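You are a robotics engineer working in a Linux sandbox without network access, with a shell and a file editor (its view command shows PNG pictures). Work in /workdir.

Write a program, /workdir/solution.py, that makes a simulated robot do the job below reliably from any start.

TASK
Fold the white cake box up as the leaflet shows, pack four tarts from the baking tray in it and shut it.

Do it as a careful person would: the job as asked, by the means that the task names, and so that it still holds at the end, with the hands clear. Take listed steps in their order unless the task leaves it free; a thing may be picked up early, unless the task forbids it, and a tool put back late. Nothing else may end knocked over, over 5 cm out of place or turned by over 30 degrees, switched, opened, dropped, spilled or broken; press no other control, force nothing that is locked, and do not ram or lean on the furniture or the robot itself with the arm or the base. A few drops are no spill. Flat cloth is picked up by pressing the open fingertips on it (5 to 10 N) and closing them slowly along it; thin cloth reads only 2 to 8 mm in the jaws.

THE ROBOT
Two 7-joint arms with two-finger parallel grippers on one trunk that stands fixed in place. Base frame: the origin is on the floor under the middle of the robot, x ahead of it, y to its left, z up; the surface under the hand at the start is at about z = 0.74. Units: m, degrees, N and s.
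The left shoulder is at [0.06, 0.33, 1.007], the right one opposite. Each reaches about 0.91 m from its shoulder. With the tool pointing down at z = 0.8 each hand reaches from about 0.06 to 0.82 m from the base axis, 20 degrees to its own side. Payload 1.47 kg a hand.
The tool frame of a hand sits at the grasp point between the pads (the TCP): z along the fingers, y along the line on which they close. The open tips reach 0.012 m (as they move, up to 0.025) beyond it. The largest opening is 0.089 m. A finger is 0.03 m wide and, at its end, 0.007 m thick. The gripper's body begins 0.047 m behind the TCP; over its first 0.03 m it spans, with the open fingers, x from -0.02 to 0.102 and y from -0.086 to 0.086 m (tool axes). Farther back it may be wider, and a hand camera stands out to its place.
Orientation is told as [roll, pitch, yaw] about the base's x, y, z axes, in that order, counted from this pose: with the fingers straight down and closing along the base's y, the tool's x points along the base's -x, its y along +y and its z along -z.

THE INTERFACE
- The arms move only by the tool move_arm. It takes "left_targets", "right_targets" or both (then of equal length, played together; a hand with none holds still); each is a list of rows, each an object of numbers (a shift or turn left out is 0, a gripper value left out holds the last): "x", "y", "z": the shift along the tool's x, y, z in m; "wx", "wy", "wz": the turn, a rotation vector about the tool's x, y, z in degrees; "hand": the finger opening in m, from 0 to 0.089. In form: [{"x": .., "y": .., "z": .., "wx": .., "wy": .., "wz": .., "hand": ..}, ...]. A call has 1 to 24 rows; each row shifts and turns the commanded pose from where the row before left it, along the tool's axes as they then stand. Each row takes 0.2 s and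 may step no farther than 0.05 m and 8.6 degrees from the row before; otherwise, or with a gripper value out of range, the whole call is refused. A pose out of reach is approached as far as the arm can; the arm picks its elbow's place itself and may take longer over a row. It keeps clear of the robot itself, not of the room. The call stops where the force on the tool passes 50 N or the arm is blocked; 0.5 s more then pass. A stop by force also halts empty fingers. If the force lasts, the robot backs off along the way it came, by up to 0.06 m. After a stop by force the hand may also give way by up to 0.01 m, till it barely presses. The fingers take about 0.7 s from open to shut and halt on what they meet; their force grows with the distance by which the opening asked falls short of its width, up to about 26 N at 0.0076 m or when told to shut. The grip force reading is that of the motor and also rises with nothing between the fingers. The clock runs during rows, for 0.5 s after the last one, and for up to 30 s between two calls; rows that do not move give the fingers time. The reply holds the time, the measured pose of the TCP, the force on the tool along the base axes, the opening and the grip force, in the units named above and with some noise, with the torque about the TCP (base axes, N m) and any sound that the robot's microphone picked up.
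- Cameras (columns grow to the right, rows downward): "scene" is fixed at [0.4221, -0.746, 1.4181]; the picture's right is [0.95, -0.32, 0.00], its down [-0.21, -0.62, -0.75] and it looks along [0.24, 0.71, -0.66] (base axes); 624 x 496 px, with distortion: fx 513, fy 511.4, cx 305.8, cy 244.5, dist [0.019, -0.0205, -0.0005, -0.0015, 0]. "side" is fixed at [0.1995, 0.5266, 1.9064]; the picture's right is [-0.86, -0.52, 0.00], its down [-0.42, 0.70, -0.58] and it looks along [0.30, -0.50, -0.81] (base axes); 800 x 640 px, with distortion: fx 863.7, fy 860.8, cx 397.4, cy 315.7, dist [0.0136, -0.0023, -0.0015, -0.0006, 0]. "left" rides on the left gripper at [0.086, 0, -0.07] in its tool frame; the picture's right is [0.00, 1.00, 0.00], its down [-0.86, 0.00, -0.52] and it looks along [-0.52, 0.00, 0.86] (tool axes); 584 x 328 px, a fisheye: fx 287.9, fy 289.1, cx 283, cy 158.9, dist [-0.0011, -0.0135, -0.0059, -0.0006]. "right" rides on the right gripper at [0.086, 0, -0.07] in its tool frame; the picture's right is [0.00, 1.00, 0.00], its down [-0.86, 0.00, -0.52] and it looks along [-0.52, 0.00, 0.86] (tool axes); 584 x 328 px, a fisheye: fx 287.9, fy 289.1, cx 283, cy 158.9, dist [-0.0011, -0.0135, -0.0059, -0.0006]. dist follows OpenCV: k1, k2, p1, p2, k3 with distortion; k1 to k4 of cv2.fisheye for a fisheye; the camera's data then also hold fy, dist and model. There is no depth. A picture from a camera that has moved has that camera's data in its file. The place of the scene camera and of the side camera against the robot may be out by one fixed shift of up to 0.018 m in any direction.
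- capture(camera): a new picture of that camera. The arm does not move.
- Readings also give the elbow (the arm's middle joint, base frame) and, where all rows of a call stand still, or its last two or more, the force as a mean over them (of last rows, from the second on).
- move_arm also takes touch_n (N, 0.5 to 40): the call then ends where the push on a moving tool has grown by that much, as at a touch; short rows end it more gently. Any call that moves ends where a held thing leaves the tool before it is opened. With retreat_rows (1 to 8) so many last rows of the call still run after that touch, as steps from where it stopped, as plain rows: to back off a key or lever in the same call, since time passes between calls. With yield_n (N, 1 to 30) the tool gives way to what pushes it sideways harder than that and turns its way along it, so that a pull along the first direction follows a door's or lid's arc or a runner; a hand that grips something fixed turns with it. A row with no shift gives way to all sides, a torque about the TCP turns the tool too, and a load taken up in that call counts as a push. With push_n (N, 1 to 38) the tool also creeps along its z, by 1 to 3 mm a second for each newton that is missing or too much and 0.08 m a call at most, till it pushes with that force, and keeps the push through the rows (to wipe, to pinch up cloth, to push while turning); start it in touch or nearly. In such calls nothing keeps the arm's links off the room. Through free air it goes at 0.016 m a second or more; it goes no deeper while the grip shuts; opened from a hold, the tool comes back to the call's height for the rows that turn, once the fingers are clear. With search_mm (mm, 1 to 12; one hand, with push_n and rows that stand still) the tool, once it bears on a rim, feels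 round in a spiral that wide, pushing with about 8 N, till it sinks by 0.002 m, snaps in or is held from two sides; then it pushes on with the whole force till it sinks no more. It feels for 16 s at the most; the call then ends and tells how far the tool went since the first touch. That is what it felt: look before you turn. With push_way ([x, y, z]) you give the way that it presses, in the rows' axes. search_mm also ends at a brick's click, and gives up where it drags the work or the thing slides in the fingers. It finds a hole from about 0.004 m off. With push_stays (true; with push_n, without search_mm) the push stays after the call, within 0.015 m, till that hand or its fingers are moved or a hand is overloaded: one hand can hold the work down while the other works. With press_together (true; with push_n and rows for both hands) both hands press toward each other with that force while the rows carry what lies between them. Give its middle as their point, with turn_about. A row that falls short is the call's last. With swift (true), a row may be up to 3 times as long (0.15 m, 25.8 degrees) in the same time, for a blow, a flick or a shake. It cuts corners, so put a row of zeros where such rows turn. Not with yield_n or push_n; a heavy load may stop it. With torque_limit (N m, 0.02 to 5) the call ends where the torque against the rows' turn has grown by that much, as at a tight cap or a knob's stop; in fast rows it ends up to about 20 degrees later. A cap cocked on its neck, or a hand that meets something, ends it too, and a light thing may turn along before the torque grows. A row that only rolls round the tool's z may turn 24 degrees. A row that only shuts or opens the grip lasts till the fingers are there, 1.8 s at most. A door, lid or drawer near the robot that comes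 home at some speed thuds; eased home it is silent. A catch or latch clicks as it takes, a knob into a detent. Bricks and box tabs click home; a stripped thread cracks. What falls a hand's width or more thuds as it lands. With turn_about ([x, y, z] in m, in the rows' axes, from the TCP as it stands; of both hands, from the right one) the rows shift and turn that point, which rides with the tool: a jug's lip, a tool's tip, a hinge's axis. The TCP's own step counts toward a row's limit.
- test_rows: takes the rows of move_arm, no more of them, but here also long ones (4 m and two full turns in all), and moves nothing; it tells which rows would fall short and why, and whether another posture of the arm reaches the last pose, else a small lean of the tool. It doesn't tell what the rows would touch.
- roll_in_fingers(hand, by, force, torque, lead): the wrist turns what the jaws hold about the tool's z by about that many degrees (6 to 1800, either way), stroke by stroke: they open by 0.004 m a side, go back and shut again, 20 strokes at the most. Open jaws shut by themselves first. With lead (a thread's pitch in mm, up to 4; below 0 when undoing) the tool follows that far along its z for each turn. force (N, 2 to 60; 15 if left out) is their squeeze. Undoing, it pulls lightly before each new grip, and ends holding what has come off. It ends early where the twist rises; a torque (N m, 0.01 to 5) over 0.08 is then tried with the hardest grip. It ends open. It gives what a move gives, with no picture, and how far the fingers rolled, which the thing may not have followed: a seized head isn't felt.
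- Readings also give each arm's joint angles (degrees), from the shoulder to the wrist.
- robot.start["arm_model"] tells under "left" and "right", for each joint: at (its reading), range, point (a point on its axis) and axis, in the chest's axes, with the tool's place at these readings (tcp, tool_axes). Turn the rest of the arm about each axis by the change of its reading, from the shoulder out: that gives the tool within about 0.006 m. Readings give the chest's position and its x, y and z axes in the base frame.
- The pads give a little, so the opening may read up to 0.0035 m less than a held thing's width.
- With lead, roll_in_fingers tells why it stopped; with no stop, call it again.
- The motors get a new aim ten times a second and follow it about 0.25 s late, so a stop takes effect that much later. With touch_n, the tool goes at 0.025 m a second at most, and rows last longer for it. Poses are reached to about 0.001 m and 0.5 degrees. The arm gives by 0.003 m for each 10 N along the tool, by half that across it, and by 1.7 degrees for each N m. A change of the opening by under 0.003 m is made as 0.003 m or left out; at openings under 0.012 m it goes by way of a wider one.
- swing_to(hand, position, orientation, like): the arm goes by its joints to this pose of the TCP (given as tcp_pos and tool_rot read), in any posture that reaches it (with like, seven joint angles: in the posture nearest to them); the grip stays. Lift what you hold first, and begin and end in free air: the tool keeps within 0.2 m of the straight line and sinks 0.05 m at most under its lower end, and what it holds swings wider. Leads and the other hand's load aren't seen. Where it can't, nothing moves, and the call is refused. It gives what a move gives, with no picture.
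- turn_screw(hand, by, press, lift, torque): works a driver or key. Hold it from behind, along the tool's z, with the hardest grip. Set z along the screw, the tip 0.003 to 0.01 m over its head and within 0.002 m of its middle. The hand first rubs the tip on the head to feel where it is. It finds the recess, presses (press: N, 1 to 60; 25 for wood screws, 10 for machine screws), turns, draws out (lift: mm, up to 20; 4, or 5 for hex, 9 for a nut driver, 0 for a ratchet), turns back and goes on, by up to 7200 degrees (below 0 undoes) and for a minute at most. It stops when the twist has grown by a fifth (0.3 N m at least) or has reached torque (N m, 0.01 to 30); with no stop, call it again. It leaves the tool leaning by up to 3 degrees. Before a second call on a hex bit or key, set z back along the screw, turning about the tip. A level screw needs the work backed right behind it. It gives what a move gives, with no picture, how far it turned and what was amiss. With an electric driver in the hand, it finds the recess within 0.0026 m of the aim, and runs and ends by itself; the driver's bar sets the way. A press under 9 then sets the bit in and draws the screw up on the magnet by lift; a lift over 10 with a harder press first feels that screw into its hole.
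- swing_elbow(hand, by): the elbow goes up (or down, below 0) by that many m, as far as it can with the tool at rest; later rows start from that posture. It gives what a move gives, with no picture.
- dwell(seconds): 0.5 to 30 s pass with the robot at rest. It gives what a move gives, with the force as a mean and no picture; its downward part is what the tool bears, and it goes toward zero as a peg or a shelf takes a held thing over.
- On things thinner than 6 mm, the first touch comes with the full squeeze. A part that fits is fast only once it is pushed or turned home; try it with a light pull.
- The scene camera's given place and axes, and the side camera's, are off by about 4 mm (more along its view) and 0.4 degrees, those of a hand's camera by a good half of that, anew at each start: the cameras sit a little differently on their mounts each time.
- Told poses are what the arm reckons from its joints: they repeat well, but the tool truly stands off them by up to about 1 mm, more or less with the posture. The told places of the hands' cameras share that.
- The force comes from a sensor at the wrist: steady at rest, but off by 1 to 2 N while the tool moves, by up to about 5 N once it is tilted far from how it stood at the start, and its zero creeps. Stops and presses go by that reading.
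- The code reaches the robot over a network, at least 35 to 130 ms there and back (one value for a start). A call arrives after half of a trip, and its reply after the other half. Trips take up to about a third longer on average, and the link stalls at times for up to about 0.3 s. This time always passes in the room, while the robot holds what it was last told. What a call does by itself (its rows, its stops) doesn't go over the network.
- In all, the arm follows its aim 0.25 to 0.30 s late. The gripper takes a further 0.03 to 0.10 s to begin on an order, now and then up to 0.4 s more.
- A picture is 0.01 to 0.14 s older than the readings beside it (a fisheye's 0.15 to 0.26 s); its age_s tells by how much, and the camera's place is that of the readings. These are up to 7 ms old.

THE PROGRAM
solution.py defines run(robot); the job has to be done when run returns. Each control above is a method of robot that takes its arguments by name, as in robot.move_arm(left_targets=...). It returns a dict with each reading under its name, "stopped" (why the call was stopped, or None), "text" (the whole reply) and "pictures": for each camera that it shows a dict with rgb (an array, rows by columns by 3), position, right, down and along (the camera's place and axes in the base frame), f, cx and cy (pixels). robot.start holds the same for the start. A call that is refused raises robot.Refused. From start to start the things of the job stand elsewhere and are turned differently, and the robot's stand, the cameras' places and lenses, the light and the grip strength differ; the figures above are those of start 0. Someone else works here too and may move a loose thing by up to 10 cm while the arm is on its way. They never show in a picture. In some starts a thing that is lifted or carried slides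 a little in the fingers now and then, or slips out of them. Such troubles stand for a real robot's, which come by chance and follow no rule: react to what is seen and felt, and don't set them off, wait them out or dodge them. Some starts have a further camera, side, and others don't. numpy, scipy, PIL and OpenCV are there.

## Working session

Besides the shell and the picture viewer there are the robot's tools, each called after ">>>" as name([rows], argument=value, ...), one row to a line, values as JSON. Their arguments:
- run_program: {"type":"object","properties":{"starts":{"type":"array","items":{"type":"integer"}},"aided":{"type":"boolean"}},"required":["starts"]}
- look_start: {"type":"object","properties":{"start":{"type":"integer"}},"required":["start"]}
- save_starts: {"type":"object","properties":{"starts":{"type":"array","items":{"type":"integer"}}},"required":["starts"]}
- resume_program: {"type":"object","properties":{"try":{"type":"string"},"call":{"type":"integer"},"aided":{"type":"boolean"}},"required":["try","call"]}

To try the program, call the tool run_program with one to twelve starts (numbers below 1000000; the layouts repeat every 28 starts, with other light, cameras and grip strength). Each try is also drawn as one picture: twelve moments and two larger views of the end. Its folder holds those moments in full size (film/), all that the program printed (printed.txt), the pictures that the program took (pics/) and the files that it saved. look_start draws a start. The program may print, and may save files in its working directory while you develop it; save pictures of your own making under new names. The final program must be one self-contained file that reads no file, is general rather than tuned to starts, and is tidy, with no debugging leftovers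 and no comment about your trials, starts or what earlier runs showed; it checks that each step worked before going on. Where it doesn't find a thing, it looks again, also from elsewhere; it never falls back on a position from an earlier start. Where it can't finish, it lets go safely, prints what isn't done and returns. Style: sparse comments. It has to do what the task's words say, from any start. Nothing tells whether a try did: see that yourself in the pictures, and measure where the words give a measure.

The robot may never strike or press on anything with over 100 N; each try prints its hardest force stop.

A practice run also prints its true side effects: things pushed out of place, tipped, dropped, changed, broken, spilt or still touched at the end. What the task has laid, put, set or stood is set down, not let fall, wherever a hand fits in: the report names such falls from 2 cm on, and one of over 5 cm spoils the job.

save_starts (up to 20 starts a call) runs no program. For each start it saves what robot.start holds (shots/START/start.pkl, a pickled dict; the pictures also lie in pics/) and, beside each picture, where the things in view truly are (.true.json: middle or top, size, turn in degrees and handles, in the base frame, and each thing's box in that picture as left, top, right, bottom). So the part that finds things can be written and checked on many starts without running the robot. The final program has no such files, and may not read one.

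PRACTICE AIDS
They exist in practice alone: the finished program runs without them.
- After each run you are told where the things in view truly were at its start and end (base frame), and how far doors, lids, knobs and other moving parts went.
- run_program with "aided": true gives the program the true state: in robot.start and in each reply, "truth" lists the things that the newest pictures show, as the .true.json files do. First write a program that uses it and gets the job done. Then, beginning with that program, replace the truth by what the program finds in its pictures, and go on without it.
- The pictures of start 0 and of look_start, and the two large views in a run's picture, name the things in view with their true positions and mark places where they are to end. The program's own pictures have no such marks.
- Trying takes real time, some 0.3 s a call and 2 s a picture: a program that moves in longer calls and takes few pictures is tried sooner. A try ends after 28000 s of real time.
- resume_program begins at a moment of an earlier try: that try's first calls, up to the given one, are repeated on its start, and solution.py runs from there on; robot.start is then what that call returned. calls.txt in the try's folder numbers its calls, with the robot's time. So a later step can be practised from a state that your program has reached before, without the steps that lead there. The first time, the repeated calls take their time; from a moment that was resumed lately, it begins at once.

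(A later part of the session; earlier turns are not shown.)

>>> run_program(starts=[5023,1079,1068,1038,1047,1062,1096,1054,1101,1050,1057,1111])

```text
start 5023: the program ran to its end; ended at 730 s after 436 calls; force stops 0; side effects: none; picture: runs/077_start5023/film.png
truly, at the start (base frame, m): white cake box middle [0.667, -0.175, 0.746], turned -170.0 degrees; tart middle [0.718, 0.1, 0.761], turned 67.0 degrees; white cake box inside top [0.667, -0.177, 0.747], turned -170.0 degrees; tart middle [0.65, 0.208, 0.761], turned 27.0 degrees; tart middle [0.631, 0.12, 0.761], turned -13.0 degrees; tart middle [0.738, 0.188, 0.761], turned 107.0 degrees; white cake box right front ear middle [0.546, -0.086, 0.746], turned to -0.0 degrees (shut 90.0, open 0.0); white cake box right side middle [0.566, -0.194, 0.746], turned to 0.0 degrees (shut 90.0, open 0.0); white cake box front wall middle [0.647, -0.069, 0.746], turned to -0.0 degrees (shut 90.0, open 0.0); white cake box wall top middle [0.643, -0.045, 0.746], turned to -0.0 degrees (shut 90.0, open 0.0); white cake box inner wall middle [0.638, -0.02, 0.746], turned to 0.0 degrees (shut 90.0, open 0.0); white cake box right back ear middle [0.586, -0.3, 0.746], turned to 0.0 degrees (shut 90.0, open 0.0); white cake box back wall middle [0.687, -0.282, 0.746], turned to -0.0 degrees (shut 90.0, open 0.0); white cake box left front ear middle [0.748, -0.048, 0.746], turned to -0.0 degrees (shut 90.0, open 0.0); white cake box left side middle [0.769, -0.157, 0.746], turned to 0.0 degrees (shut 90.0, open 0.0); white cake box right lid wing middle [0.614, -0.403, 0.746], turned to 0.0 degrees (shut 90.0, open 0.0)
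truly, at the end (base frame, m): white cake box middle [0.456, -0.101, 0.746], turned 179.0 degrees; tart middle [0.423, -0.136, 0.76], turned -8.0 degrees; white cake box inside top [0.456, -0.103, 0.747], turned 179.0 degrees; tart middle [0.489, -0.138, 0.76], turned 26.0 degrees; tart middle [0.424, -0.071, 0.76], turned 122.0 degrees; tart middle [0.49, -0.071, 0.76], turned 168.0 degrees; white cake box wall top middle [0.457, -0.017, 0.789], turned to 88.7 degrees (shut 90.0, open 0.0); white cake box lid middle [0.456, -0.108, 0.788], turned to 93.1 degrees (shut 90.0, open 0.0); white cake box lid flap middle [0.457, -0.026, 0.771], turned to 86.3 degrees (shut 90.0, open 0.0); white cake box back wall middle [0.455, -0.189, 0.767], turned to 87.1 degrees (shut 90.0, open 0.0); white cake box front wall middle [0.457, -0.014, 0.767], turned to 89.3 degrees (shut 90.0, open 0.0); white cake box inner wall middle [0.457, -0.021, 0.768], turned to 90.4 degrees (shut 90.0, open 0.0); white cake box right back ear middle [0.398, -0.184, 0.767], turned to 89.3 degrees (shut 90.0, open 0.0); white cake box left back ear middle [0.512, -0.185, 0.767], turned to 89.3 degrees (shut 90.0, open 0.0); white cake box right front ear middle [0.402, -0.017, 0.768], turned to 89.5 degrees (shut 90.0, open 0.0); white cake box left front ear middle [0.512, -0.018, 0.768], turned to 89.5 degrees (shut 90.0, open 0.0)
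truly, parts that move: white cake box right front ear turns from 90 (shut) to 0 (open) degrees: -0 at the start, -6.5 to 147 on the way, 89.5 at the end; white cake box right side turns from 90 (shut) to 0 (open) degrees: 0 at the start, 0 to 137.7 on the way, 89.1 at the end; white cake box front wall turns from 90 (shut) to 0 (open) degrees: -0 at the start, -0 to 90.6 on the way, 89.3 at the end; white cake box wall top turns from 90 (shut) to 0 (open) degrees: -0 at the start, -0 to 98.6 on the way, 88.7 at the end; white cake box inner wall turns from 90 (shut) to 0 (open) degrees: 0 at the start, 0 to 108 on the way, 90.4 at the end; white cake box right back ear turns from 90 (shut) to 0 (open) degrees: 0 at the start, -6.5 to 171 on the way, 89.3 at the end; white cake box back wall turns from 90 (shut) to 0 (open) degrees: -0 at the start, -1.4 to 90.6 on the way, 87.1 at the end; white cake box left front ear turns from 90 (shut) to 0 (open) degrees: -0 at the start, -0.9 to 145.2 on the way, 89.5 at the end
The box is folded, holds four tarts and is shut.

start 1079: the program ran to its end; ended at 685 s after 426 calls; force stops 0; side effects: none; picture: runs/077_start1079/film.png
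truly, at the start (base frame, m): white cake box middle [0.653, -0.244, 0.737], turned -170.0 degrees; tart middle [0.699, 0.235, 0.752], turned -138.0 degrees; white cake box inside top [0.653, -0.246, 0.739], turned -170.0 degrees; tart middle [0.76, 0.168, 0.752], turned -98.0 degrees; tart middle [0.633, 0.174, 0.752], turned -58.0 degrees; tart middle [0.693, 0.107, 0.752], turned -18.0 degrees; white cake box right front ear middle [0.531, -0.154, 0.737], turned to -0.0 degrees (shut 90.0, open 0.0); white cake box right side middle [0.551, -0.263, 0.737], turned to 0.0 degrees (shut 90.0, open 0.0); white cake box front wall middle [0.633, -0.137, 0.737], turned to -0.0 degrees (shut 90.0, open 0.0); white cake box wall top middle [0.628, -0.113, 0.737], turned to -0.0 degrees (shut 90.0, open 0.0); white cake box inner wall middle [0.624, -0.089, 0.737], turned to 0.0 degrees (shut 90.0, open 0.0); white cake box right back ear middle [0.571, -0.368, 0.737], turned to 0.0 degrees (shut 90.0, open 0.0); white cake box back wall middle [0.672, -0.35, 0.737], turned to -0.0 degrees (shut 90.0, open 0.0); white cake box left front ear middle [0.734, -0.117, 0.737], turned to -0.0 degrees (shut 90.0, open 0.0); baking tray middle [0.696, 0.171, 0.74], turned -138.0 degrees; white cake box left side middle [0.754, -0.225, 0.737], turned to 0.0 degrees (shut 90.0, open 0.0)
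truly, at the end (base frame, m): white cake box middle [0.458, -0.107, 0.737], turned 179.0 degrees; tart middle [0.425, -0.141, 0.751], turned -58.0 degrees; white cake box inside top [0.458, -0.109, 0.739], turned 179.0 degrees; tart middle [0.489, -0.14, 0.751], turned -19.0 degrees; tart middle [0.422, -0.073, 0.751], turned -137.0 degrees; tart middle [0.489, -0.075, 0.751], turned -37.0 degrees; white cake box wall top middle [0.458, -0.023, 0.78], turned to 87.9 degrees (shut 90.0, open 0.0); white cake box lid middle [0.458, -0.114, 0.78], turned to 92.9 degrees (shut 90.0, open 0.0); white cake box lid flap middle [0.458, -0.032, 0.763], turned to 86.5 degrees (shut 90.0, open 0.0); white cake box back wall middle [0.457, -0.195, 0.759], turned to 87.0 degrees (shut 90.0, open 0.0); white cake box front wall middle [0.459, -0.02, 0.759], turned to 89.3 degrees (shut 90.0, open 0.0); white cake box inner wall middle [0.458, -0.027, 0.759], turned to 91.2 degrees (shut 90.0, open 0.0); white cake box right back ear middle [0.399, -0.19, 0.759], turned to 89.3 degrees (shut 90.0, open 0.0); white cake box right front ear middle [0.404, -0.023, 0.759], turned to 89.5 degrees (shut 90.0, open 0.0); white cake box left back ear middle [0.514, -0.191, 0.759], turned to 89.3 degrees (shut 90.0, open 0.0); white cake box left front ear middle [0.513, -0.024, 0.759], turned to 89.5 degrees (shut 90.0, open 0.0)
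truly, parts that move: white cake box right front ear turns from 90 (shut) to 0 (open) degrees: -0 at the start, -5 to 145.4 on the way, 89.5 at the end; white cake box right side turns from 90 (shut) to 0 (open) degrees: 0 at the start, 0 to 136.9 on the way, 89 at the end; white cake box front wall turns from 90 (shut) to 0 (open) degrees: -0 at the start, -0 to 90.6 on the way, 89.3 at the end; white cake box wall top turns from 90 (shut) to 0 (open) degrees: -0 at the start, -0 to 98.8 on the way, 87.9 at the end; white cake box inner wall turns from 90 (shut) to 0 (open) degrees: 0 at the start, 0 to 108.9 on the way, 91.2 at the end; white cake box right back ear turns from 90 (shut) to 0 (open) degrees: 0 at the start, -5 to 170.9 on the way, 89.3 at the end; white cake box back wall turns from 90 (shut) to 0 (open) degrees: -0 at the start, -2.1 to 90.6 on the way, 87 at the end; white cake box left front ear turns from 90 (shut) to 0 (open) degrees: -0 at the start, -0.9 to 144.3 on the way, 89.5 at the end
The box is folded, holds four tarts and is shut.

start 1068: the program ran to its end; ended at 678 s after 421 calls; force stops 0; side effects: none; picture: runs/077_start1068/film.png
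truly, at the start (base frame, m): white cake box middle [0.671, -0.179, 0.733], turned -173.0 degrees; tart middle [0.586, 0.157, 0.749], turned -100.0 degrees; white cake box inside top [0.671, -0.18, 0.735], turned -173.0 degrees; tart middle [0.654, 0.099, 0.749], turned 180.0 degrees; tart middle [0.713, 0.167, 0.749], turned 140.0 degrees; tart middle [0.644, 0.226, 0.749], turned -140.0 degrees; white cake box right side middle [0.569, -0.192, 0.733], turned to 0.0 degrees (shut 90.0, open 0.0); white cake box right back ear middle [0.583, -0.298, 0.733], turned to 0.0 degrees (shut 90.0, open 0.0); white cake box right front ear middle [0.555, -0.082, 0.733], turned to -0.0 degrees (shut 90.0, open 0.0); white cake box back wall middle [0.685, -0.286, 0.733], turned to -0.0 degrees (shut 90.0, open 0.0); white cake box front wall middle [0.658, -0.071, 0.733], turned to -0.0 degrees (shut 90.0, open 0.0); white cake box wall top middle [0.655, -0.047, 0.733], turned to -0.0 degrees (shut 90.0, open 0.0); white cake box inner wall middle [0.652, -0.022, 0.733], turned to 0.0 degrees (shut 90.0, open 0.0); white cake box left side middle [0.774, -0.166, 0.733], turned to 0.0 degrees (shut 90.0, open 0.0); white cake box right lid wing middle [0.605, -0.403, 0.733], turned to 0.0 degrees (shut 90.0, open 0.0); white cake box left back ear middle [0.787, -0.273, 0.733], turned to 0.0 degrees (shut 90.0, open 0.0)
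truly, at the end (base frame, m): white cake box middle [0.456, -0.103, 0.733], turned 180.0 degrees; tart middle [0.423, -0.139, 0.748], turned -101.0 degrees; white cake box inside top [0.456, -0.105, 0.735], turned 180.0 degrees; tart middle [0.489, -0.138, 0.748], turned 178.0 degrees; tart middle [0.422, -0.072, 0.748], turned -140.0 degrees; tart middle [0.491, -0.072, 0.748], turned 139.0 degrees; white cake box wall top middle [0.457, -0.02, 0.777], turned to 88.8 degrees (shut 90.0, open 0.0); white cake box lid middle [0.456, -0.11, 0.776], turned to 93.0 degrees (shut 90.0, open 0.0); white cake box lid flap middle [0.457, -0.028, 0.759], turned to 86.3 degrees (shut 90.0, open 0.0); white cake box back wall middle [0.456, -0.191, 0.755], turned to 87.0 degrees (shut 90.0, open 0.0); white cake box front wall middle [0.457, -0.016, 0.755], turned to 89.3 degrees (shut 90.0, open 0.0); white cake box inner wall middle [0.457, -0.023, 0.755], turned to 90.3 degrees (shut 90.0, open 0.0); white cake box right back ear middle [0.398, -0.186, 0.755], turned to 89.3 degrees (shut 90.0, open 0.0); white cake box left back ear middle [0.513, -0.187, 0.755], turned to 89.3 degrees (shut 90.0, open 0.0); white cake box left front ear middle [0.512, -0.02, 0.755], turned to 89.5 degrees (shut 90.0, open 0.0); white cake box right front ear middle [0.402, -0.019, 0.755], turned to 89.5 degrees (shut 90.0, open 0.0)
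truly, parts that move: white cake box right side turns from 90 (shut) to 0 (open) degrees: 0 at the start, 0 to 136.8 on the way, 89.1 at the end; white cake box right back ear turns from 90 (shut) to 0 (open) degrees: 0 at the start, -4.8 to 169.4 on the way, 89.3 at the end; white cake box right front ear turns from 90 (shut) to 0 (open) degrees: -0 at the start, -4.8 to 147.2 on the way, 89.5 at the end; white cake box back wall turns from 90 (shut) to 0 (open) degrees: -0 at the start, -2.1 to 90.6 on the way, 87 at the end; white cake box front wall turns from 90 (shut) to 0 (open) degrees: -0 at the start, -0 to 90.6 on the way, 89.3 at the end; white cake box wall top turns from 90 (shut) to 0 (open) degrees: -0 at the start, -0 to 98.9 on the way, 88.8 at the end; white cake box inner wall turns from 90 (shut) to 0 (open) degrees: 0 at the start, 0 to 108.7 on the way, 90.3 at the end; white cake box left side turns from 90 (shut) to 0 (open) degrees: 0 at the start, 0 to 134.2 on the way, 89.1 at the end
The box is folded, holds four tarts and is shut.

start 1038: the program ran to its end; ended at 667 s after 423 calls; force stops 0; side effects: none; picture: runs/077_start1038/film.png
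truly, at the start (base frame, m): white cake box middle [0.611, -0.182, 0.733], turned -172.0 degrees; tart middle [0.582, 0.136, 0.749], turned 152.0 degrees; white cake box inside top [0.612, -0.184, 0.735], turned -172.0 degrees; tart middle [0.632, 0.252, 0.749], turned -168.0 degrees; tart middle [0.665, 0.169, 0.749], turned 112.0 degrees; tart middle [0.548, 0.219, 0.749], turned -128.0 degrees; white cake box right back ear middle [0.525, -0.304, 0.733], turned to 0.0 degrees (shut 90.0, open 0.0); white cake box right side middle [0.509, -0.198, 0.733], turned to 0.0 degrees (shut 90.0, open 0.0); white cake box back wall middle [0.627, -0.29, 0.733], turned to -0.0 degrees (shut 90.0, open 0.0); white cake box right lid wing middle [0.55, -0.408, 0.733], turned to 0.0 degrees (shut 90.0, open 0.0); white cake box lid middle [0.642, -0.391, 0.733], turned to 0.0 degrees (shut 90.0, open 0.0); white cake box left back ear middle [0.729, -0.274, 0.733], turned to 0.0 degrees (shut 90.0, open 0.0); white cake box right front ear middle [0.493, -0.088, 0.733], turned to -0.0 degrees (shut 90.0, open 0.0); white cake box left side middle [0.713, -0.167, 0.733], turned to 0.0 degrees (shut 90.0, open 0.0); white cake box front wall middle [0.596, -0.075, 0.733], turned to -0.0 degrees (shut 90.0, open 0.0); white cake box wall top middle [0.592, -0.051, 0.733], turned to -0.0 degrees (shut 90.0, open 0.0)
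truly, at the end (base frame, m): white cake box middle [0.457, -0.103, 0.733], turned 179.0 degrees; tart middle [0.423, -0.138, 0.748], turned 150.0 degrees; white cake box inside top [0.457, -0.105, 0.735], turned 179.0 degrees; tart middle [0.49, -0.138, 0.748], turned -130.0 degrees; tart middle [0.425, -0.071, 0.748], turned 111.0 degrees; tart middle [0.492, -0.072, 0.748], turned -168.0 degrees; white cake box wall top middle [0.458, -0.02, 0.777], turned to 88.6 degrees (shut 90.0, open 0.0); white cake box lid middle [0.457, -0.111, 0.776], turned to 93.0 degrees (shut 90.0, open 0.0); white cake box lid flap middle [0.458, -0.028, 0.759], turned to 86.3 degrees (shut 90.0, open 0.0); white cake box front wall middle [0.458, -0.017, 0.755], turned to 89.3 degrees (shut 90.0, open 0.0); white cake box back wall middle [0.456, -0.191, 0.755], turned to 87.1 degrees (shut 90.0, open 0.0); white cake box inner wall middle [0.458, -0.024, 0.755], turned to 90.6 degrees (shut 90.0, open 0.0); white cake box left front ear middle [0.513, -0.021, 0.755], turned to 89.5 degrees (shut 90.0, open 0.0); white cake box right front ear middle [0.403, -0.019, 0.755], turned to 89.5 degrees (shut 90.0, open 0.0); white cake box right back ear middle [0.399, -0.186, 0.755], turned to 89.3 degrees (shut 90.0, open 0.0); white cake box left back ear middle [0.514, -0.187, 0.755], turned to 89.3 degrees (shut 90.0, open 0.0)
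truly, parts that move: white cake box right back ear turns from 90 (shut) to 0 (open) degrees: 0 at the start, -4.9 to 170.8 on the way, 89.3 at the end; white cake box right side turns from 90 (shut) to 0 (open) degrees: 0 at the start, 0 to 136.9 on the way, 89.1 at the end; white cake box back wall turns from 90 (shut) to 0 (open) degrees: -0 at the start, -2 to 90.6 on the way, 87.1 at the end; white cake box right lid wing turns from 90 (shut) to 0 (open) degrees: 0 at the start, 0 to 172 on the way, 90.8 at the end; white cake box lid turns from 90 (shut) to 0 (open) degrees: 0 at the start, -0.9 to 93 on the way, 93 at the end; white cake box left back ear turns from 90 (shut) to 0 (open) degrees: 0 at the start, -0.3 to 168.6 on the way, 89.3 at the end; white cake box right front ear turns from 90 (shut) to 0 (open) degrees: -0 at the start, -4.9 to 145.8 on the way, 89.5 at the end; white cake box left side turns from 90 (shut) to 0 (open) degrees: 0 at the start, 0 to 134.3 on the way, 89.1 at the end
The box is folded, holds four tarts and is shut.

start 1047: the program ran to its end; ended at 41 s after 42 calls; force stops 0; side effects: none; picture: runs/077_start1047/film.png
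truly, at the start (base frame, m): white cake box middle [0.691, 0.198, 0.732], turned 10.0 degrees; tart middle [0.64, -0.077, 0.748], turned -113.0 degrees; white cake box inside top [0.691, 0.2, 0.734], turned 10.0 degrees; tart middle [0.708, -0.185, 0.748], turned -153.0 degrees; tart middle [0.728, -0.097, 0.748], turned 167.0 degrees; tart middle [0.62, -0.165, 0.748], turned -73.0 degrees; leaflet middle [0.437, 0.236, 0.863], turned 90.0 degrees; white cake box left back ear middle [0.57, 0.286, 0.732], turned to 0.0 degrees (shut 90.0, open 0.0); white cake box left side middle [0.59, 0.18, 0.732], turned to 0.0 degrees (shut 90.0, open 0.0); white cake box left lid wing middle [0.56, 0.392, 0.732], turned to 0.0 degrees (shut 90.0, open 0.0); white cake box back wall middle [0.671, 0.305, 0.732], turned to -0.0 degrees (shut 90.0, open 0.0); white cake box left front ear middle [0.61, 0.071, 0.732], turned to -0.0 degrees (shut 90.0, open 0.0); white cake box lid middle [0.653, 0.406, 0.732], turned to 0.0 degrees (shut 90.0, open 0.0); white cake box front wall middle [0.711, 0.092, 0.732], turned to -0.0 degrees (shut 90.0, open 0.0); white cake box wall top middle [0.715, 0.068, 0.732], turned to -0.0 degrees (shut 90.0, open 0.0); white cake box right back ear middle [0.773, 0.323, 0.732], turned to 0.0 degrees (shut 90.0, open 0.0)
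truly, at the end (base frame, m): white cake box middle [0.691, 0.198, 0.732], turned 10.0 degrees; tart middle [0.64, -0.077, 0.748], turned -113.0 degrees; white cake box inside top [0.691, 0.2, 0.734], turned 10.0 degrees; tart middle [0.708, -0.185, 0.748], turned -153.0 degrees; tart middle [0.728, -0.097, 0.748], turned 167.0 degrees; tart middle [0.62, -0.165, 0.748], turned -73.0 degrees; leaflet middle [0.437, 0.236, 0.863], turned 90.0 degrees; white cake box left side middle [0.59, 0.18, 0.732], turned to 0.0 degrees (shut 90.0, open 0.0); white cake box left back ear middle [0.57, 0.286, 0.732], turned to 0.0 degrees (shut 90.0, open 0.0); white cake box left front ear middle [0.61, 0.071, 0.732], turned to -0.0 degrees (shut 90.0, open 0.0); baking tray middle [0.674, -0.131, 0.735], turned 167.0 degrees; white cake box left lid wing middle [0.56, 0.392, 0.732], turned to 0.0 degrees (shut 90.0, open 0.0); white cake box back wall middle [0.671, 0.305, 0.732], turned to -0.0 degrees (shut 90.0, open 0.0); yellow napkin middle [0.621, -0.423, 0.746], its own corners [[0.731, -0.48, 0.735], [0.704, -0.39, 0.731], [0.575, -0.321, 0.734], [0.583, -0.477, 0.735]], 33% lying open; white cake box front wall middle [0.711, 0.092, 0.732], turned to -0.0 degrees (shut 90.0, open 0.0); white cake box wall top middle [0.715, 0.068, 0.732], turned to -0.0 degrees (shut 90.0, open 0.0)
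truly, parts that move: white cake box left back ear turns from 90 (shut) to 0 (open) degrees: 0 at the start, 0 to 0 on the way, 0 at the end; white cake box left side turns from 90 (shut) to 0 (open) degrees: 0 at the start, 0 to 0 on the way, 0 at the end; white cake box left lid wing turns from 90 (shut) to 0 (open) degrees: 0 at the start, 0 to 0 on the way, 0 at the end; white cake box back wall turns from 90 (shut) to 0 (open) degrees: -0 at the start, -0 to -0 on the way, -0 at the end; white cake box left front ear turns from 90 (shut) to 0 (open) degrees: -0 at the start, -0 to -0 on the way, -0 at the end; white cake box lid turns from 90 (shut) to 0 (open) degrees: 0 at the start, 0 to 0 on the way, 0 at the end; white cake box front wall turns from 90 (shut) to 0 (open) degrees: -0 at the start, -0 to -0 on the way, -0 at the end; white cake box wall top turns from 90 (shut) to 0 (open) degrees: -0 at the start, -0 to -0 on the way, -0 at the end
Trouble with "lay the blank ready": the baking tray lies in the way of the blank.
Trouble with "lay the blank ready": the baking tray lies in the way of the blank.
Trouble with "lay the blank ready": the baking tray lies in the way of the blank.
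Trouble with "lay the blank ready": the baking tray lies in the way of the blank.
Not done: lay the blank ready; fold up the first side; fold up the second side; fold in the front ears; fold in the back ears; fold up the front wall; roll the front wall over and lock it; fold up the back wall; fold the wings and the flap; crease the wings; pack four tarts; shut the lid.

start 1062: the program ran to its end; ended at 690 s after 422 calls; force stops 0; side effects: none; picture: runs/077_start1062/film.png
truly, at the start (base frame, m): white cake box middle [0.613, -0.1, 0.737], turned -173.0 degrees; tart middle [0.596, 0.184, 0.752], turned -4.0 degrees; white cake box inside top [0.614, -0.102, 0.739], turned -173.0 degrees; tart middle [0.586, 0.273, 0.752], turned -84.0 degrees; tart middle [0.685, 0.194, 0.752], turned 36.0 degrees; tart middle [0.675, 0.283, 0.752], turned -44.0 degrees; white cake box right side middle [0.511, -0.112, 0.737], turned to 0.0 degrees (shut 90.0, open 0.0); white cake box right back ear middle [0.523, -0.218, 0.737], turned to 0.0 degrees (shut 90.0, open 0.0); white cake box right front ear middle [0.498, -0.002, 0.737], turned to -0.0 degrees (shut 90.0, open 0.0); white cake box back wall middle [0.626, -0.207, 0.737], turned to -0.0 degrees (shut 90.0, open 0.0); white cake box front wall middle [0.601, 0.008, 0.737], turned to -0.0 degrees (shut 90.0, open 0.0); white cake box right lid wing middle [0.545, -0.323, 0.737], turned to 0.0 degrees (shut 90.0, open 0.0); white cake box wall top middle [0.598, 0.032, 0.737], turned to -0.0 degrees (shut 90.0, open 0.0); white cake box lid middle [0.637, -0.31, 0.737], turned to 0.0 degrees (shut 90.0, open 0.0); white cake box inner wall middle [0.595, 0.057, 0.737], turned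 to 0.0 degrees (shut 90.0, open 0.0); white cake box left side middle [0.716, -0.088, 0.737], turned to 0.0 degrees (shut 90.0, open 0.0)
truly, at the end (base frame, m): white cake box middle [0.458, -0.104, 0.737], turned 180.0 degrees; tart middle [0.425, -0.142, 0.751], turned -6.0 degrees; white cake box inside top [0.458, -0.106, 0.739], turned 180.0 degrees; tart middle [0.425, -0.074, 0.751], turned -84.0 degrees; white cake box wall top middle [0.458, -0.021, 0.78], turned to 87.0 degrees (shut 90.0, open 0.0); white cake box lid middle [0.458, -0.111, 0.78], turned to 92.9 degrees (shut 90.0, open 0.0); white cake box lid flap middle [0.458, -0.029, 0.763], turned to 86.5 degrees (shut 90.0, open 0.0); white cake box back wall middle [0.458, -0.192, 0.759], turned to 87.0 degrees (shut 90.0, open 0.0); white cake box front wall middle [0.458, -0.017, 0.759], turned to 89.3 degrees (shut 90.0, open 0.0); white cake box inner wall middle [0.458, -0.025, 0.759], turned to 92.0 degrees (shut 90.0, open 0.0); white cake box left back ear middle [0.515, -0.188, 0.759], turned to 89.3 degrees (shut 90.0, open 0.0); white cake box left front ear middle [0.513, -0.021, 0.759], turned to 89.5 degrees (shut 90.0, open 0.0); white cake box right back ear middle [0.4, -0.188, 0.759], turned to 89.3 degrees (shut 90.0, open 0.0); white cake box right front ear middle [0.403, -0.021, 0.759], turned to 89.5 degrees (shut 90.0, open 0.0); white cake box left lid wing middle [0.535, -0.109, 0.764], turned to 90.4 degrees (shut 90.0, open 0.0); white cake box right lid wing middle [0.381, -0.108, 0.764], turned to 91.7 degrees (shut 90.0, open 0.0)
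truly, parts that move: white cake box right side turns from 90 (shut) to 0 (open) degrees: 0 at the start, 0 to 138.7 on the way, 89 at the end; white cake box right back ear turns from 90 (shut) to 0 (open) degrees: 0 at the start, -8.5 to 169.8 on the way, 89.3 at the end; white cake box right front ear turns from 90 (shut) to 0 (open) degrees: -0 at the start, -8.5 to 146.8 on the way, 89.5 at the end; white cake box back wall turns from 90 (shut) to 0 (open) degrees: -0 at the start, -2.1 to 90.6 on the way, 87 at the end; white cake box front wall turns from 90 (shut) to 0 (open) degrees: -0 at the start, -0 to 90.6 on the way, 89.3 at the end; white cake box right lid wing turns from 90 (shut) to 0 (open) degrees: 0 at the start, 0 to 172 on the way, 91.7 at the end; white cake box wall top turns from 90 (shut) to 0 (open) degrees: -0 at the start, -0 to 98.2 on the way, 87 at the end; white cake box lid turns from 90 (shut) to 0 (open) degrees: 0 at the start, -0.9 to 92.9 on the way, 92.9 at the end
The box is folded, holds four tarts and is shut.

start 1096: the program ran to its end; ended at 690 s after 420 calls; force stops 0; side effects: none; picture: runs/077_start1096/film.png
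truly, at the start (base frame, m): white cake box middle [0.671, -0.179, 0.745], turned -173.0 degrees; tart middle [0.586, 0.157, 0.76], turned -100.0 degrees; white cake box inside top [0.671, -0.18, 0.747], turned -173.0 degrees; tart middle [0.654, 0.099, 0.76], turned 180.0 degrees; tart middle [0.713, 0.167, 0.76], turned 140.0 degrees; tart middle [0.644, 0.226, 0.76], turned -140.0 degrees; white cake box right side middle [0.569, -0.192, 0.745], turned to 0.0 degrees (shut 90.0, open 0.0); white cake box right front ear middle [0.555, -0.082, 0.745], turned to -0.0 degrees (shut 90.0, open 0.0); white cake box right back ear middle [0.583, -0.298, 0.745], turned to 0.0 degrees (shut 90.0, open 0.0); baking tray middle [0.649, 0.162, 0.748], turned 140.0 degrees; white cake box right lid wing middle [0.605, -0.403, 0.745], turned to 0.0 degrees (shut 90.0, open 0.0); white cake box front wall middle [0.658, -0.071, 0.745], turned to -0.0 degrees (shut 90.0, open 0.0); white cake box back wall middle [0.685, -0.286, 0.745], turned to -0.0 degrees (shut 90.0, open 0.0); white cake box wall top middle [0.655, -0.047, 0.745], turned to -0.0 degrees (shut 90.0, open 0.0); white cake box inner wall middle [0.652, -0.022, 0.745], turned to 0.0 degrees (shut 90.0, open 0.0)
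truly, at the end (base frame, m): white cake box middle [0.456, -0.104, 0.745], turned 180.0 degrees; tart middle [0.423, -0.138, 0.759], turned -101.0 degrees; white cake box inside top [0.456, -0.106, 0.747], turned 180.0 degrees; tart middle [0.488, -0.139, 0.759], turned 178.0 degrees; tart middle [0.424, -0.073, 0.759], turned -140.0 degrees; tart middle [0.49, -0.074, 0.759], turned 139.0 degrees; white cake box wall top middle [0.456, -0.02, 0.788], turned to 87.7 degrees (shut 90.0, open 0.0); white cake box lid middle [0.456, -0.111, 0.788], turned to 92.9 degrees (shut 90.0, open 0.0); white cake box lid flap middle [0.456, -0.029, 0.771], turned to 86.5 degrees (shut 90.0, open 0.0); white cake box back wall middle [0.455, -0.192, 0.767], turned to 87.0 degrees (shut 90.0, open 0.0); white cake box front wall middle [0.456, -0.017, 0.767], turned to 89.3 degrees (shut 90.0, open 0.0); white cake box inner wall middle [0.456, -0.024, 0.767], turned to 91.3 degrees (shut 90.0, open 0.0); white cake box right back ear middle [0.398, -0.187, 0.767], turned to 89.3 degrees (shut 90.0, open 0.0); white cake box left back ear middle [0.513, -0.188, 0.767], turned to 89.3 degrees (shut 90.0, open 0.0); white cake box right front ear middle [0.401, -0.02, 0.767], turned to 89.5 degrees (shut 90.0, open 0.0); white cake box left front ear middle [0.511, -0.021, 0.767], turned to 89.5 degrees (shut 90.0, open 0.0)
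truly, parts that move: white cake box right side turns from 90 (shut) to 0 (open) degrees: 0 at the start, 0 to 137 on the way, 89 at the end; white cake box right front ear turns from 90 (shut) to 0 (open) degrees: -0 at the start, -4.9 to 146.2 on the way, 89.5 at the end; white cake box right back ear turns from 90 (shut) to 0 (open) degrees: 0 at the start, -4.9 to 170.9 on the way, 89.3 at the end; white cake box right lid wing turns from 90 (shut) to 0 (open) degrees: 0 at the start, 0 to 172 on the way, 91.9 at the end; white cake box front wall turns from 90 (shut) to 0 (open) degrees: -0 at the start, -0 to 90.6 on the way, 89.3 at the end; white cake box back wall turns from 90 (shut) to 0 (open) degrees: -0 at the start, -2.1 to 90.6 on the way, 87 at the end; white cake box wall top turns from 90 (shut) to 0 (open) degrees: -0 at the start, -0.1 to 98.5 on the way, 87.7 at the end; white cake box inner wall turns from 90 (shut) to 0 (open) degrees: 0 at the start, 0 to 108.6 on the way, 91.3 at the end
The box is folded, holds four tarts and is shut.

start 1054: the program ran to its end; ended at 690 s after 432 calls; force stops 0; side effects: none; picture: runs/077_start1054/film.png
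truly, at the start (base frame, m): white cake box middle [0.619, -0.133, 0.747], turned 146.0 degrees; tart middle [0.766, 0.197, 0.762], turned 126.0 degrees; white cake box inside top [0.618, -0.134, 0.748], turned 146.0 degrees; tart middle [0.64, 0.218, 0.762], turned -114.0 degrees; tart middle [0.693, 0.145, 0.762], turned 166.0 degrees; tart middle [0.713, 0.27, 0.762], turned -154.0 degrees; white cake box right back ear middle [0.474, -0.164, 0.747], turned to 0.0 degrees (shut 90.0, open 0.0); white cake box right side middle [0.534, -0.075, 0.747], turned to 0.0 degrees (shut 90.0, open 0.0); white cake box right lid wing middle [0.421, -0.257, 0.747], turned to 0.0 degrees (shut 90.0, open 0.0); baking tray middle [0.703, 0.207, 0.749], turned 126.0 degrees; white cake box back wall middle [0.558, -0.222, 0.747], turned to -0.0 degrees (shut 90.0, open 0.0); white cake box right front ear middle [0.597, 0.016, 0.747], turned to -0.0 degrees (shut 90.0, open 0.0); white cake box lid middle [0.5, -0.307, 0.747], turned to 0.0 degrees (shut 90.0, open 0.0); white cake box front wall middle [0.68, -0.044, 0.747], turned to -0.0 degrees (shut 90.0, open 0.0); yellow napkin middle [0.72, 0.465, 0.761], its own corners [[0.61, 0.523, 0.749], [0.636, 0.432, 0.746], [0.765, 0.363, 0.748], [0.758, 0.519, 0.75]], 33% lying open; white cake box left back ear middle [0.643, -0.28, 0.747], turned to 0.0 degrees (shut 90.0, open 0.0)
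truly, at the end (base frame, m): white cake box middle [0.457, -0.106, 0.747], turned 180.0 degrees; tart middle [0.426, -0.142, 0.761], turned -113.0 degrees; white cake box inside top [0.457, -0.107, 0.748], turned 180.0 degrees; tart middle [0.49, -0.14, 0.761], turned 166.0 degrees; tart middle [0.426, -0.074, 0.761], turned -156.0 degrees; tart middle [0.49, -0.075, 0.761], turned -175.0 degrees; white cake box wall top middle [0.457, -0.022, 0.79], turned to 86.1 degrees (shut 90.0, open 0.0); white cake box lid middle [0.457, -0.113, 0.79], turned to 92.9 degrees (shut 90.0, open 0.0); white cake box lid flap middle [0.457, -0.03, 0.773], turned to 86.5 degrees (shut 90.0, open 0.0); white cake box front wall middle [0.457, -0.019, 0.768], turned to 89.3 degrees (shut 90.0, open 0.0); white cake box inner wall middle [0.457, -0.026, 0.769], turned to 92.9 degrees (shut 90.0, open 0.0); white cake box back wall middle [0.457, -0.193, 0.768], turned to 87.0 degrees (shut 90.0, open 0.0); white cake box left front ear middle [0.512, -0.022, 0.769], turned to 89.5 degrees (shut 90.0, open 0.0); white cake box right front ear middle [0.403, -0.022, 0.769], turned to 89.5 degrees (shut 90.0, open 0.0); white cake box right back ear middle [0.399, -0.189, 0.768], turned to 89.3 degrees (shut 90.0, open 0.0); white cake box left back ear middle [0.514, -0.189, 0.768], turned to 89.3 degrees (shut 90.0, open 0.0)
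truly, parts that move: white cake box right back ear turns from 90 (shut) to 0 (open) degrees: 0 at the start, -5.9 to 170.8 on the way, 89.3 at the end; white cake box right side turns from 90 (shut) to 0 (open) degrees: 0 at the start, 0 to 137.4 on the way, 89 at the end; white cake box right lid wing turns from 90 (shut) to 0 (open) degrees: 0 at the start, 0 to 172 on the way, 91.2 at the end; white cake box back wall turns from 90 (shut) to 0 (open) degrees: -0 at the start, -2 to 90.6 on the way, 87 at the end; white cake box right front ear turns from 90 (shut) to 0 (open) degrees: -0 at the start, -5.9 to 148.2 on the way, 89.5 at the end; white cake box lid turns from 90 (shut) to 0 (open) degrees: 0 at the start, -0.9 to 92.9 on the way, 92.9 at the end; white cake box front wall turns from 90 (shut) to 0 (open) degrees: -0 at the start, -0 to 90.7 on the way, 89.3 at the end; white cake box left back ear turns from 90 (shut) to 0 (open) degrees: 0 at the start, -0.7 to 168 on the way, 89.3 at the end
The box is folded, holds four tarts and is shut.

start 1101: the program ran to its end; ended at 699 s after 422 calls; force stops 0; side effects: none; picture: runs/077_start1101/film.png
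truly, at the start (base frame, m): white cake box middle [0.714, -0.209, 0.749], turned 159.0 degrees; tart middle [0.668, 0.115, 0.765], turned -179.0 degrees; white cake box inside top [0.714, -0.211, 0.751], turned 159.0 degrees; tart middle [0.599, 0.172, 0.765], turned -99.0 degrees; tart middle [0.656, 0.242, 0.765], turned -139.0 degrees; tart middle [0.725, 0.185, 0.765], turned 141.0 degrees; white cake box right back ear middle [0.58, -0.274, 0.749], turned to 0.0 degrees (shut 90.0, open 0.0); white cake box right side middle [0.618, -0.173, 0.749], turned to 0.0 degrees (shut 90.0, open 0.0); baking tray middle [0.662, 0.179, 0.752], turned 141.0 degrees; white cake box right lid wing middle [0.551, -0.377, 0.749], turned to 0.0 degrees (shut 90.0, open 0.0); white cake box right front ear middle [0.657, -0.07, 0.749], turned to -0.0 degrees (shut 90.0, open 0.0); white cake box back wall middle [0.676, -0.311, 0.749], turned to -0.0 degrees (shut 90.0, open 0.0); white cake box lid middle [0.64, -0.407, 0.749], turned to 0.0 degrees (shut 90.0, open 0.0)
truly, at the end (base frame, m): white cake box middle [0.457, -0.103, 0.749], turned 179.0 degrees; tart middle [0.423, -0.138, 0.764], turned -100.0 degrees; white cake box inside top [0.457, -0.105, 0.751], turned 179.0 degrees; tart middle [0.489, -0.138, 0.764], turned 176.0 degrees; tart middle [0.424, -0.072, 0.764], turned -139.0 degrees; tart middle [0.489, -0.073, 0.764], turned 144.0 degrees; white cake box wall top middle [0.458, -0.019, 0.793], turned to 87.3 degrees (shut 90.0, open 0.0); white cake box lid middle [0.457, -0.11, 0.793], turned to 92.8 degrees (shut 90.0, open 0.0); white cake box lid flap middle [0.458, -0.028, 0.776], turned to 86.4 degrees (shut 90.0, open 0.0); white cake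 box back wall middle [0.456, -0.191, 0.771], turned to 87.0 degrees (shut 90.0, open 0.0); white cake box front wall middle [0.458, -0.016, 0.771], turned to 89.3 degrees (shut 90.0, open 0.0); white cake box inner wall middle [0.458, -0.023, 0.772], turned to 91.9 degrees (shut 90.0, open 0.0); white cake box left back ear middle [0.514, -0.187, 0.771], turned to 89.3 degrees (shut 90.0, open 0.0); white cake box right back ear middle [0.399, -0.186, 0.771], turned to 89.3 degrees (shut 90.0, open 0.0); white cake box right front ear middle [0.403, -0.019, 0.771], turned to 89.5 degrees (shut 90.0, open 0.0); white cake box left front ear middle [0.512, -0.02, 0.771], turned to 89.5 degrees (shut 90.0, open 0.0)
truly, parts that move: white cake box right back ear turns from 90 (shut) to 0 (open) degrees: 0 at the start, -4.4 to 171 on the way, 89.3 at the end; white cake box right side turns from 90 (shut) to 0 (open) degrees: 0 at the start, 0 to 136.8 on the way, 89 at the end; white cake box right lid wing turns from 90 (shut) to 0 (open) degrees: 0 at the start, -0.1 to 172 on the way, 91.8 at the end; white cake box right front ear turns from 90 (shut) to 0 (open) degrees: -0 at the start, -4.4 to 145.3 on the way, 89.5 at the end; white cake box back wall turns from 90 (shut) to 0 (open) degrees: -0 at the start, -2 to 90.6 on the way, 87 at the end; white cake box lid turns from 90 (shut) to 0 (open) degrees: 0 at the start, -0.9 to 92.8 on the way, 92.8 at the end; white cake box front wall turns from 90 (shut) to 0 (open) degrees: -0 at the start, -0 to 90.7 on the way, 89.3 at the end; white cake box lid flap turns from 90 (shut) to 0 (open) degrees: 0 at the start, -16.4 to 109.7 on the way, 86.4 at the end
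The box is folded, holds four tarts and is shut.

start 1050: the program ran to its end; ended at 679 s after 419 calls; force stops 0; side effects: none; picture: runs/077_start1050/film.png
truly, at the start (base frame, m): white cake box middle [0.576, -0.234, 0.746], turned 161.0 degrees; tart middle [0.739, 0.122, 0.761], turned 52.0 degrees; white cake box inside top [0.575, -0.236, 0.747], turned 161.0 degrees; tart middle [0.655, 0.088, 0.761], turned 12.0 degrees; tart middle [0.704, 0.205, 0.761], turned -28.0 degrees; tart middle [0.621, 0.171, 0.761], turned -68.0 degrees; white cake box right side middle [0.478, -0.201, 0.746], turned to 0.0 degrees (shut 90.0, open 0.0); white cake box right back ear middle [0.443, -0.302, 0.746], turned to 0.0 degrees (shut 90.0, open 0.0); white cake box right front ear middle [0.514, -0.096, 0.746], turned to -0.0 degrees (shut 90.0, open 0.0); white cake box back wall middle [0.54, -0.336, 0.746], turned to -0.0 degrees (shut 90.0, open 0.0); white cake box front wall middle [0.611, -0.131, 0.746], turned to -0.0 degrees (shut 90.0, open 0.0); white cake box right lid wing middle [0.418, -0.406, 0.746], turned to 0.0 degrees (shut 90.0, open 0.0); white cake box wall top middle [0.619, -0.108, 0.746], turned to -0.0 degrees (shut 90.0, open 0.0); white cake box inner wall middle [0.627, -0.085, 0.746], turned to 0.0 degrees (shut 90.0, open 0.0); white cake box lid middle [0.507, -0.434, 0.746], turned to 0.0 degrees (shut 90.0, open 0.0); yellow napkin middle [0.67, 0.418, 0.76], its own corners [[0.56, 0.475, 0.748], [0.587, 0.384, 0.745], [0.716, 0.316, 0.747], [0.708, 0.472, 0.749]], 33% lying open
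truly, at the end (base frame, m): white cake box middle [0.458, -0.103, 0.746], turned 179.0 degrees; tart middle [0.425, -0.138, 0.76], turned -68.0 degrees; white cake box inside top [0.458, -0.105, 0.747], turned 179.0 degrees; tart middle [0.492, -0.14, 0.76], turned 13.0 degrees; tart middle [0.426, -0.072, 0.76], turned -29.0 degrees; tart middle [0.491, -0.074, 0.76], turned 112.0 degrees; white cake box wall top middle [0.459, -0.02, 0.789], turned to 85.0 degrees (shut 90.0, open 0.0); white cake box lid middle [0.458, -0.111, 0.789], turned to 92.7 degrees (shut 90.0, open 0.0); white cake box lid flap middle [0.459, -0.028, 0.772], turned to 86.7 degrees (shut 90.0, open 0.0); white cake box back wall middle [0.457, -0.191, 0.767], turned to 87.0 degrees (shut 90.0, open 0.0); white cake box inner wall middle [0.459, -0.024, 0.768], turned to 94.0 degrees (shut 90.0, open 0.0); white cake box front wall middle [0.459, -0.017, 0.767], turned to 89.3 degrees (shut 90.0, open 0.0); white cake box right back ear middle [0.4, -0.186, 0.767], turned to 89.3 degrees (shut 90.0, open 0.0); white cake box left back ear middle [0.515, -0.187, 0.767], turned to 89.3 degrees (shut 90.0, open 0.0); white cake box right front ear middle [0.404, -0.019, 0.768], turned to 89.5 degrees (shut 90.0, open 0.0); white cake box left front ear middle [0.514, -0.02, 0.768], turned to 89.5 degrees (shut 90.0, open 0.0)
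truly, parts that move: white cake box right side turns from 90 (shut) to 0 (open) degrees: 0 at the start, 0 to 136.5 on the way, 88.9 at the end; white cake box right back ear turns from 90 (shut) to 0 (open) degrees: 0 at the start, -4 to 171.6 on the way, 89.3 at the end; white cake box right front ear turns from 90 (shut) to 0 (open) degrees: -0 at the start, -4 to 147.7 on the way, 89.5 at the end; white cake box back wall turns from 90 (shut) to 0 (open) degrees: -0 at the start, -2.1 to 90.6 on the way, 87 at the end; white cake box front wall turns from 90 (shut) to 0 (open) degrees: -0 at the start, -0 to 90.6 on the way, 89.3 at the end; white cake box right lid wing turns from 90 (shut) to 0 (open) degrees: 0 at the start, -0.1 to 172 on the way, 92 at the end; white cake box wall top turns from 90 (shut) to 0 (open) degrees: -0 at the start, -0 to 87.4 on the way, 85 at the end; white cake box inner wall turns from 90 (shut) to 0 (open) degrees: 0 at the start, 0 to 108.9 on the way, 94 at the end
The box is folded, holds four tarts and is shut.

start 1057: the program ran to its end; ended at 722 s after 457 calls; force stops 0; side effects: none; picture: runs/077_start1057/film.png
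truly, at the start (base frame, m): white cake box middle [0.653, -0.21, 0.739], turned 52.0 degrees; tart middle [0.705, 0.224, 0.755], turned 169.0 degrees; white cake box inside top [0.651, -0.209, 0.741], turned 52.0 degrees; tart middle [0.687, 0.136, 0.755], turned -151.0 degrees; tart middle [0.599, 0.153, 0.755], turned -71.0 degrees; tart middle [0.616, 0.242, 0.755], turned -111.0 degrees; white cake box back wall middle [0.568, -0.143, 0.739], turned to -0.0 degrees (shut 90.0, open 0.0); white cake box left back ear middle [0.505, -0.225, 0.739], turned to 0.0 degrees (shut 90.0, open 0.0); white cake box left side middle [0.589, -0.291, 0.739], turned to 0.0 degrees (shut 90.0, open 0.0); white cake box right back ear middle [0.632, -0.063, 0.739], turned to 0.0 degrees (shut 90.0, open 0.0); white cake box right side middle [0.716, -0.129, 0.739], turned to 0.0 degrees (shut 90.0, open 0.0); white cake box lid middle [0.486, -0.08, 0.739], turned to 0.0 degrees (shut 90.0, open 0.0); white cake box left lid wing middle [0.426, -0.152, 0.739], turned to 0.0 degrees (shut 90.0, open 0.0); white cake box front wall middle [0.738, -0.277, 0.739], turned to -0.0 degrees (shut 90.0, open 0.0); white cake box right lid wing middle [0.542, -0.004, 0.739], turned to 0.0 degrees (shut 90.0, open 0.0); white cake box left front ear middle [0.676, -0.359, 0.739], turned to -0.0 degrees (shut 90.0, open 0.0)
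truly, at the end (base frame, m): white cake box middle [0.457, -0.104, 0.739], turned 180.0 degrees; tart middle [0.425, -0.139, 0.754], turned -71.0 degrees; white cake box inside top [0.457, -0.106, 0.741], turned 180.0 degrees; tart middle [0.49, -0.139, 0.754], turned -152.0 degrees; tart middle [0.426, -0.073, 0.754], turned -110.0 degrees; tart middle [0.491, -0.074, 0.754], turned 169.0 degrees; white cake box wall top middle [0.458, -0.02, 0.783], turned to 88.2 degrees (shut 90.0, open 0.0); white cake box lid middle [0.457, -0.111, 0.782], turned to 92.9 degrees (shut 90.0, open 0.0); white cake box lid flap middle [0.458, -0.029, 0.766], turned to 86.5 degrees (shut 90.0, open 0.0); white cake box back wall middle [0.457, -0.192, 0.761], turned to 87.0 degrees (shut 90.0, open 0.0); white cake box front wall middle [0.458, -0.017, 0.761], turned to 89.3 degrees (shut 90.0, open 0.0); white cake box inner wall middle [0.458, -0.024, 0.761], turned to 90.8 degrees (shut 90.0, open 0.0); white cake box right back ear middle [0.399, -0.187, 0.761], turned to 89.3 degrees (shut 90.0, open 0.0); white cake box left back ear middle [0.514, -0.188, 0.761], turned to 89.3 degrees (shut 90.0, open 0.0); white cake box right front ear middle [0.403, -0.02, 0.761], turned to 89.5 degrees (shut 90.0, open 0.0); white cake box left front ear middle [0.512, -0.021, 0.761], turned to 89.5 degrees (shut 90.0, open 0.0)
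truly, parts that move: white cake box back wall turns from 90 (shut) to 0 (open) degrees: -0 at the start, -2.2 to 90.6 on the way, 87 at the end; white cake box left back ear turns from 90 (shut) to 0 (open) degrees: 0 at the start, -0.8 to 168.1 on the way, 89.3 at the end; white cake box left side turns from 90 (shut) to 0 (open) degrees: 0 at the start, 0 to 134.6 on the way, 89 at the end; white cake box right back ear turns from 90 (shut) to 0 (open) degrees: 0 at the start, -4.4 to 171.8 on the way, 89.3 at the end; white cake box right side turns from 90 (shut) to 0 (open) degrees: 0 at the start, 0 to 136.6 on the way, 89 at the end; white cake box lid turns from 90 (shut) to 0 (open) degrees: 0 at the start, -0.9 to 92.9 on the way, 92.9 at the end; white cake box left lid wing turns from 90 (shut) to 0 (open) degrees: 0 at the start, 0 to 172 on the way, 90.9 at the end; white cake box front wall turns from 90 (shut) to 0 (open) degrees: -0 at the start, -0 to 90.6 on the way, 89.3 at the end
The box is folded, holds four tarts and is shut.

start 1111: the program ran to its end; ended at 673 s after 421 calls; force stops 0; side effects: none; picture: runs/077_start1111/film.png
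truly, at the start (base frame, m): white cake box middle [0.661, -0.205, 0.737], turned 176.0 degrees; tart middle [0.635, 0.276, 0.752], turned -144.0 degrees; white cake box inside top [0.661, -0.207, 0.738], turned 176.0 degrees; tart middle [0.572, 0.212, 0.752], turned -104.0 degrees; tart middle [0.636, 0.149, 0.752], turned 176.0 degrees; tart middle [0.699, 0.214, 0.752], turned 136.0 degrees; white cake box right side middle [0.558, -0.198, 0.737], turned to 0.0 degrees (shut 90.0, open 0.0); white cake box right back ear middle [0.551, -0.305, 0.737], turned to 0.0 degrees (shut 90.0, open 0.0); white cake box right front ear middle [0.566, -0.088, 0.737], turned to -0.0 degrees (shut 90.0, open 0.0); baking tray middle [0.635, 0.213, 0.739], turned 136.0 degrees; white cake box back wall middle [0.654, -0.313, 0.737], turned to -0.0 degrees (shut 90.0, open 0.0); white cake box front wall middle [0.668, -0.097, 0.737], turned to -0.0 degrees (shut 90.0, open 0.0); white cake box wall top middle [0.67, -0.072, 0.737], turned to -0.0 degrees (shut 90.0, open 0.0); white cake box right lid wing middle [0.553, -0.412, 0.737], turned to 0.0 degrees (shut 90.0, open 0.0); white cake box inner wall middle [0.672, -0.048, 0.737], turned to 0.0 degrees (shut 90.0, open 0.0); white cake box left side middle [0.764, -0.212, 0.737], turned to 0.0 degrees (shut 90.0, open 0.0)
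truly, at the end (base frame, m): white cake box middle [0.458, -0.104, 0.737], turned 180.0 degrees; white cake box inside top [0.458, -0.106, 0.738], turned 180.0 degrees; white cake box wall top middle [0.458, -0.02, 0.78], turned to 81.1 degrees (shut 90.0, open 0.0); white cake box lid middle [0.458, -0.111, 0.78], turned to 92.5 degrees (shut 90.0, open 0.0); white cake box lid flap middle [0.458, -0.029, 0.764], turned to 86.8 degrees (shut 90.0, open 0.0); white cake box back wall middle [0.458, -0.192, 0.759], turned to 87.0 degrees (shut 90.0, open 0.0); white cake box inner wall middle [0.458, -0.024, 0.76], turned to 97.9 degrees (shut 90.0, open 0.0); white cake box front wall middle [0.458, -0.017, 0.759], turned to 89.4 degrees (shut 90.0, open 0.0); white cake box left back ear middle [0.515, -0.187, 0.759], turned to 89.4 degrees (shut 90.0, open 0.0); white cake box right back ear middle [0.4, -0.187, 0.759], turned to 89.4 degrees (shut 90.0, open 0.0); white cake box left front ear middle [0.513, -0.02, 0.759], turned to 89.5 degrees (shut 90.0, open 0.0); white cake box right front ear middle [0.403, -0.02, 0.759], turned to 89.5 degrees (shut 90.0, open 0.0); white cake box left lid wing middle [0.534, -0.108, 0.764], turned to 91.1 degrees (shut 90.0, open 0.0); white cake box right lid wing middle [0.381, -0.108, 0.764], turned to 91.1 degrees (shut 90.0, open 0.0); white cake box left side middle [0.54, -0.104, 0.759], turned to 89.0 degrees (shut 90.0, open 0.0); white cake box right side middle [0.376, -0.104, 0.759], turned to 89.0 degrees (shut 90.0, open 0.0)
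truly, parts that move: white cake box right side turns from 90 (shut) to 0 (open) degrees: 0 at the start, 0 to 137 on the way, 89 at the end; white cake box right back ear turns from 90 (shut) to 0 (open) degrees: 0 at the start, -5.2 to 170.6 on the way, 89.4 at the end; white cake box right front ear turns from 90 (shut) to 0 (open) degrees: -0 at the start, -5.3 to 145.8 on the way, 89.5 at the end; white cake box back wall turns from 90 (shut) to 0 (open) degrees: -0 at the start, -2 to 90.6 on the way, 87 at the end; white cake box front wall turns from 90 (shut) to 0 (open) degrees: -0 at the start, -0 to 90.6 on the way, 89.4 at the end; white cake box wall top turns from 90 (shut) to 0 (open) degrees: -0 at the start, -0 to 84.6 on the way, 81.1 at the end; white cake box right lid wing turns from 90 (shut) to 0 (open) degrees: 0 at the start, -0.1 to 172 on the way, 91.1 at the end; white cake box inner wall turns from 90 (shut) to 0 (open) degrees: 0 at the start, 0 to 109.3 on the way, 97.9 at the end
The box is folded, holds four tarts and is shut.
```

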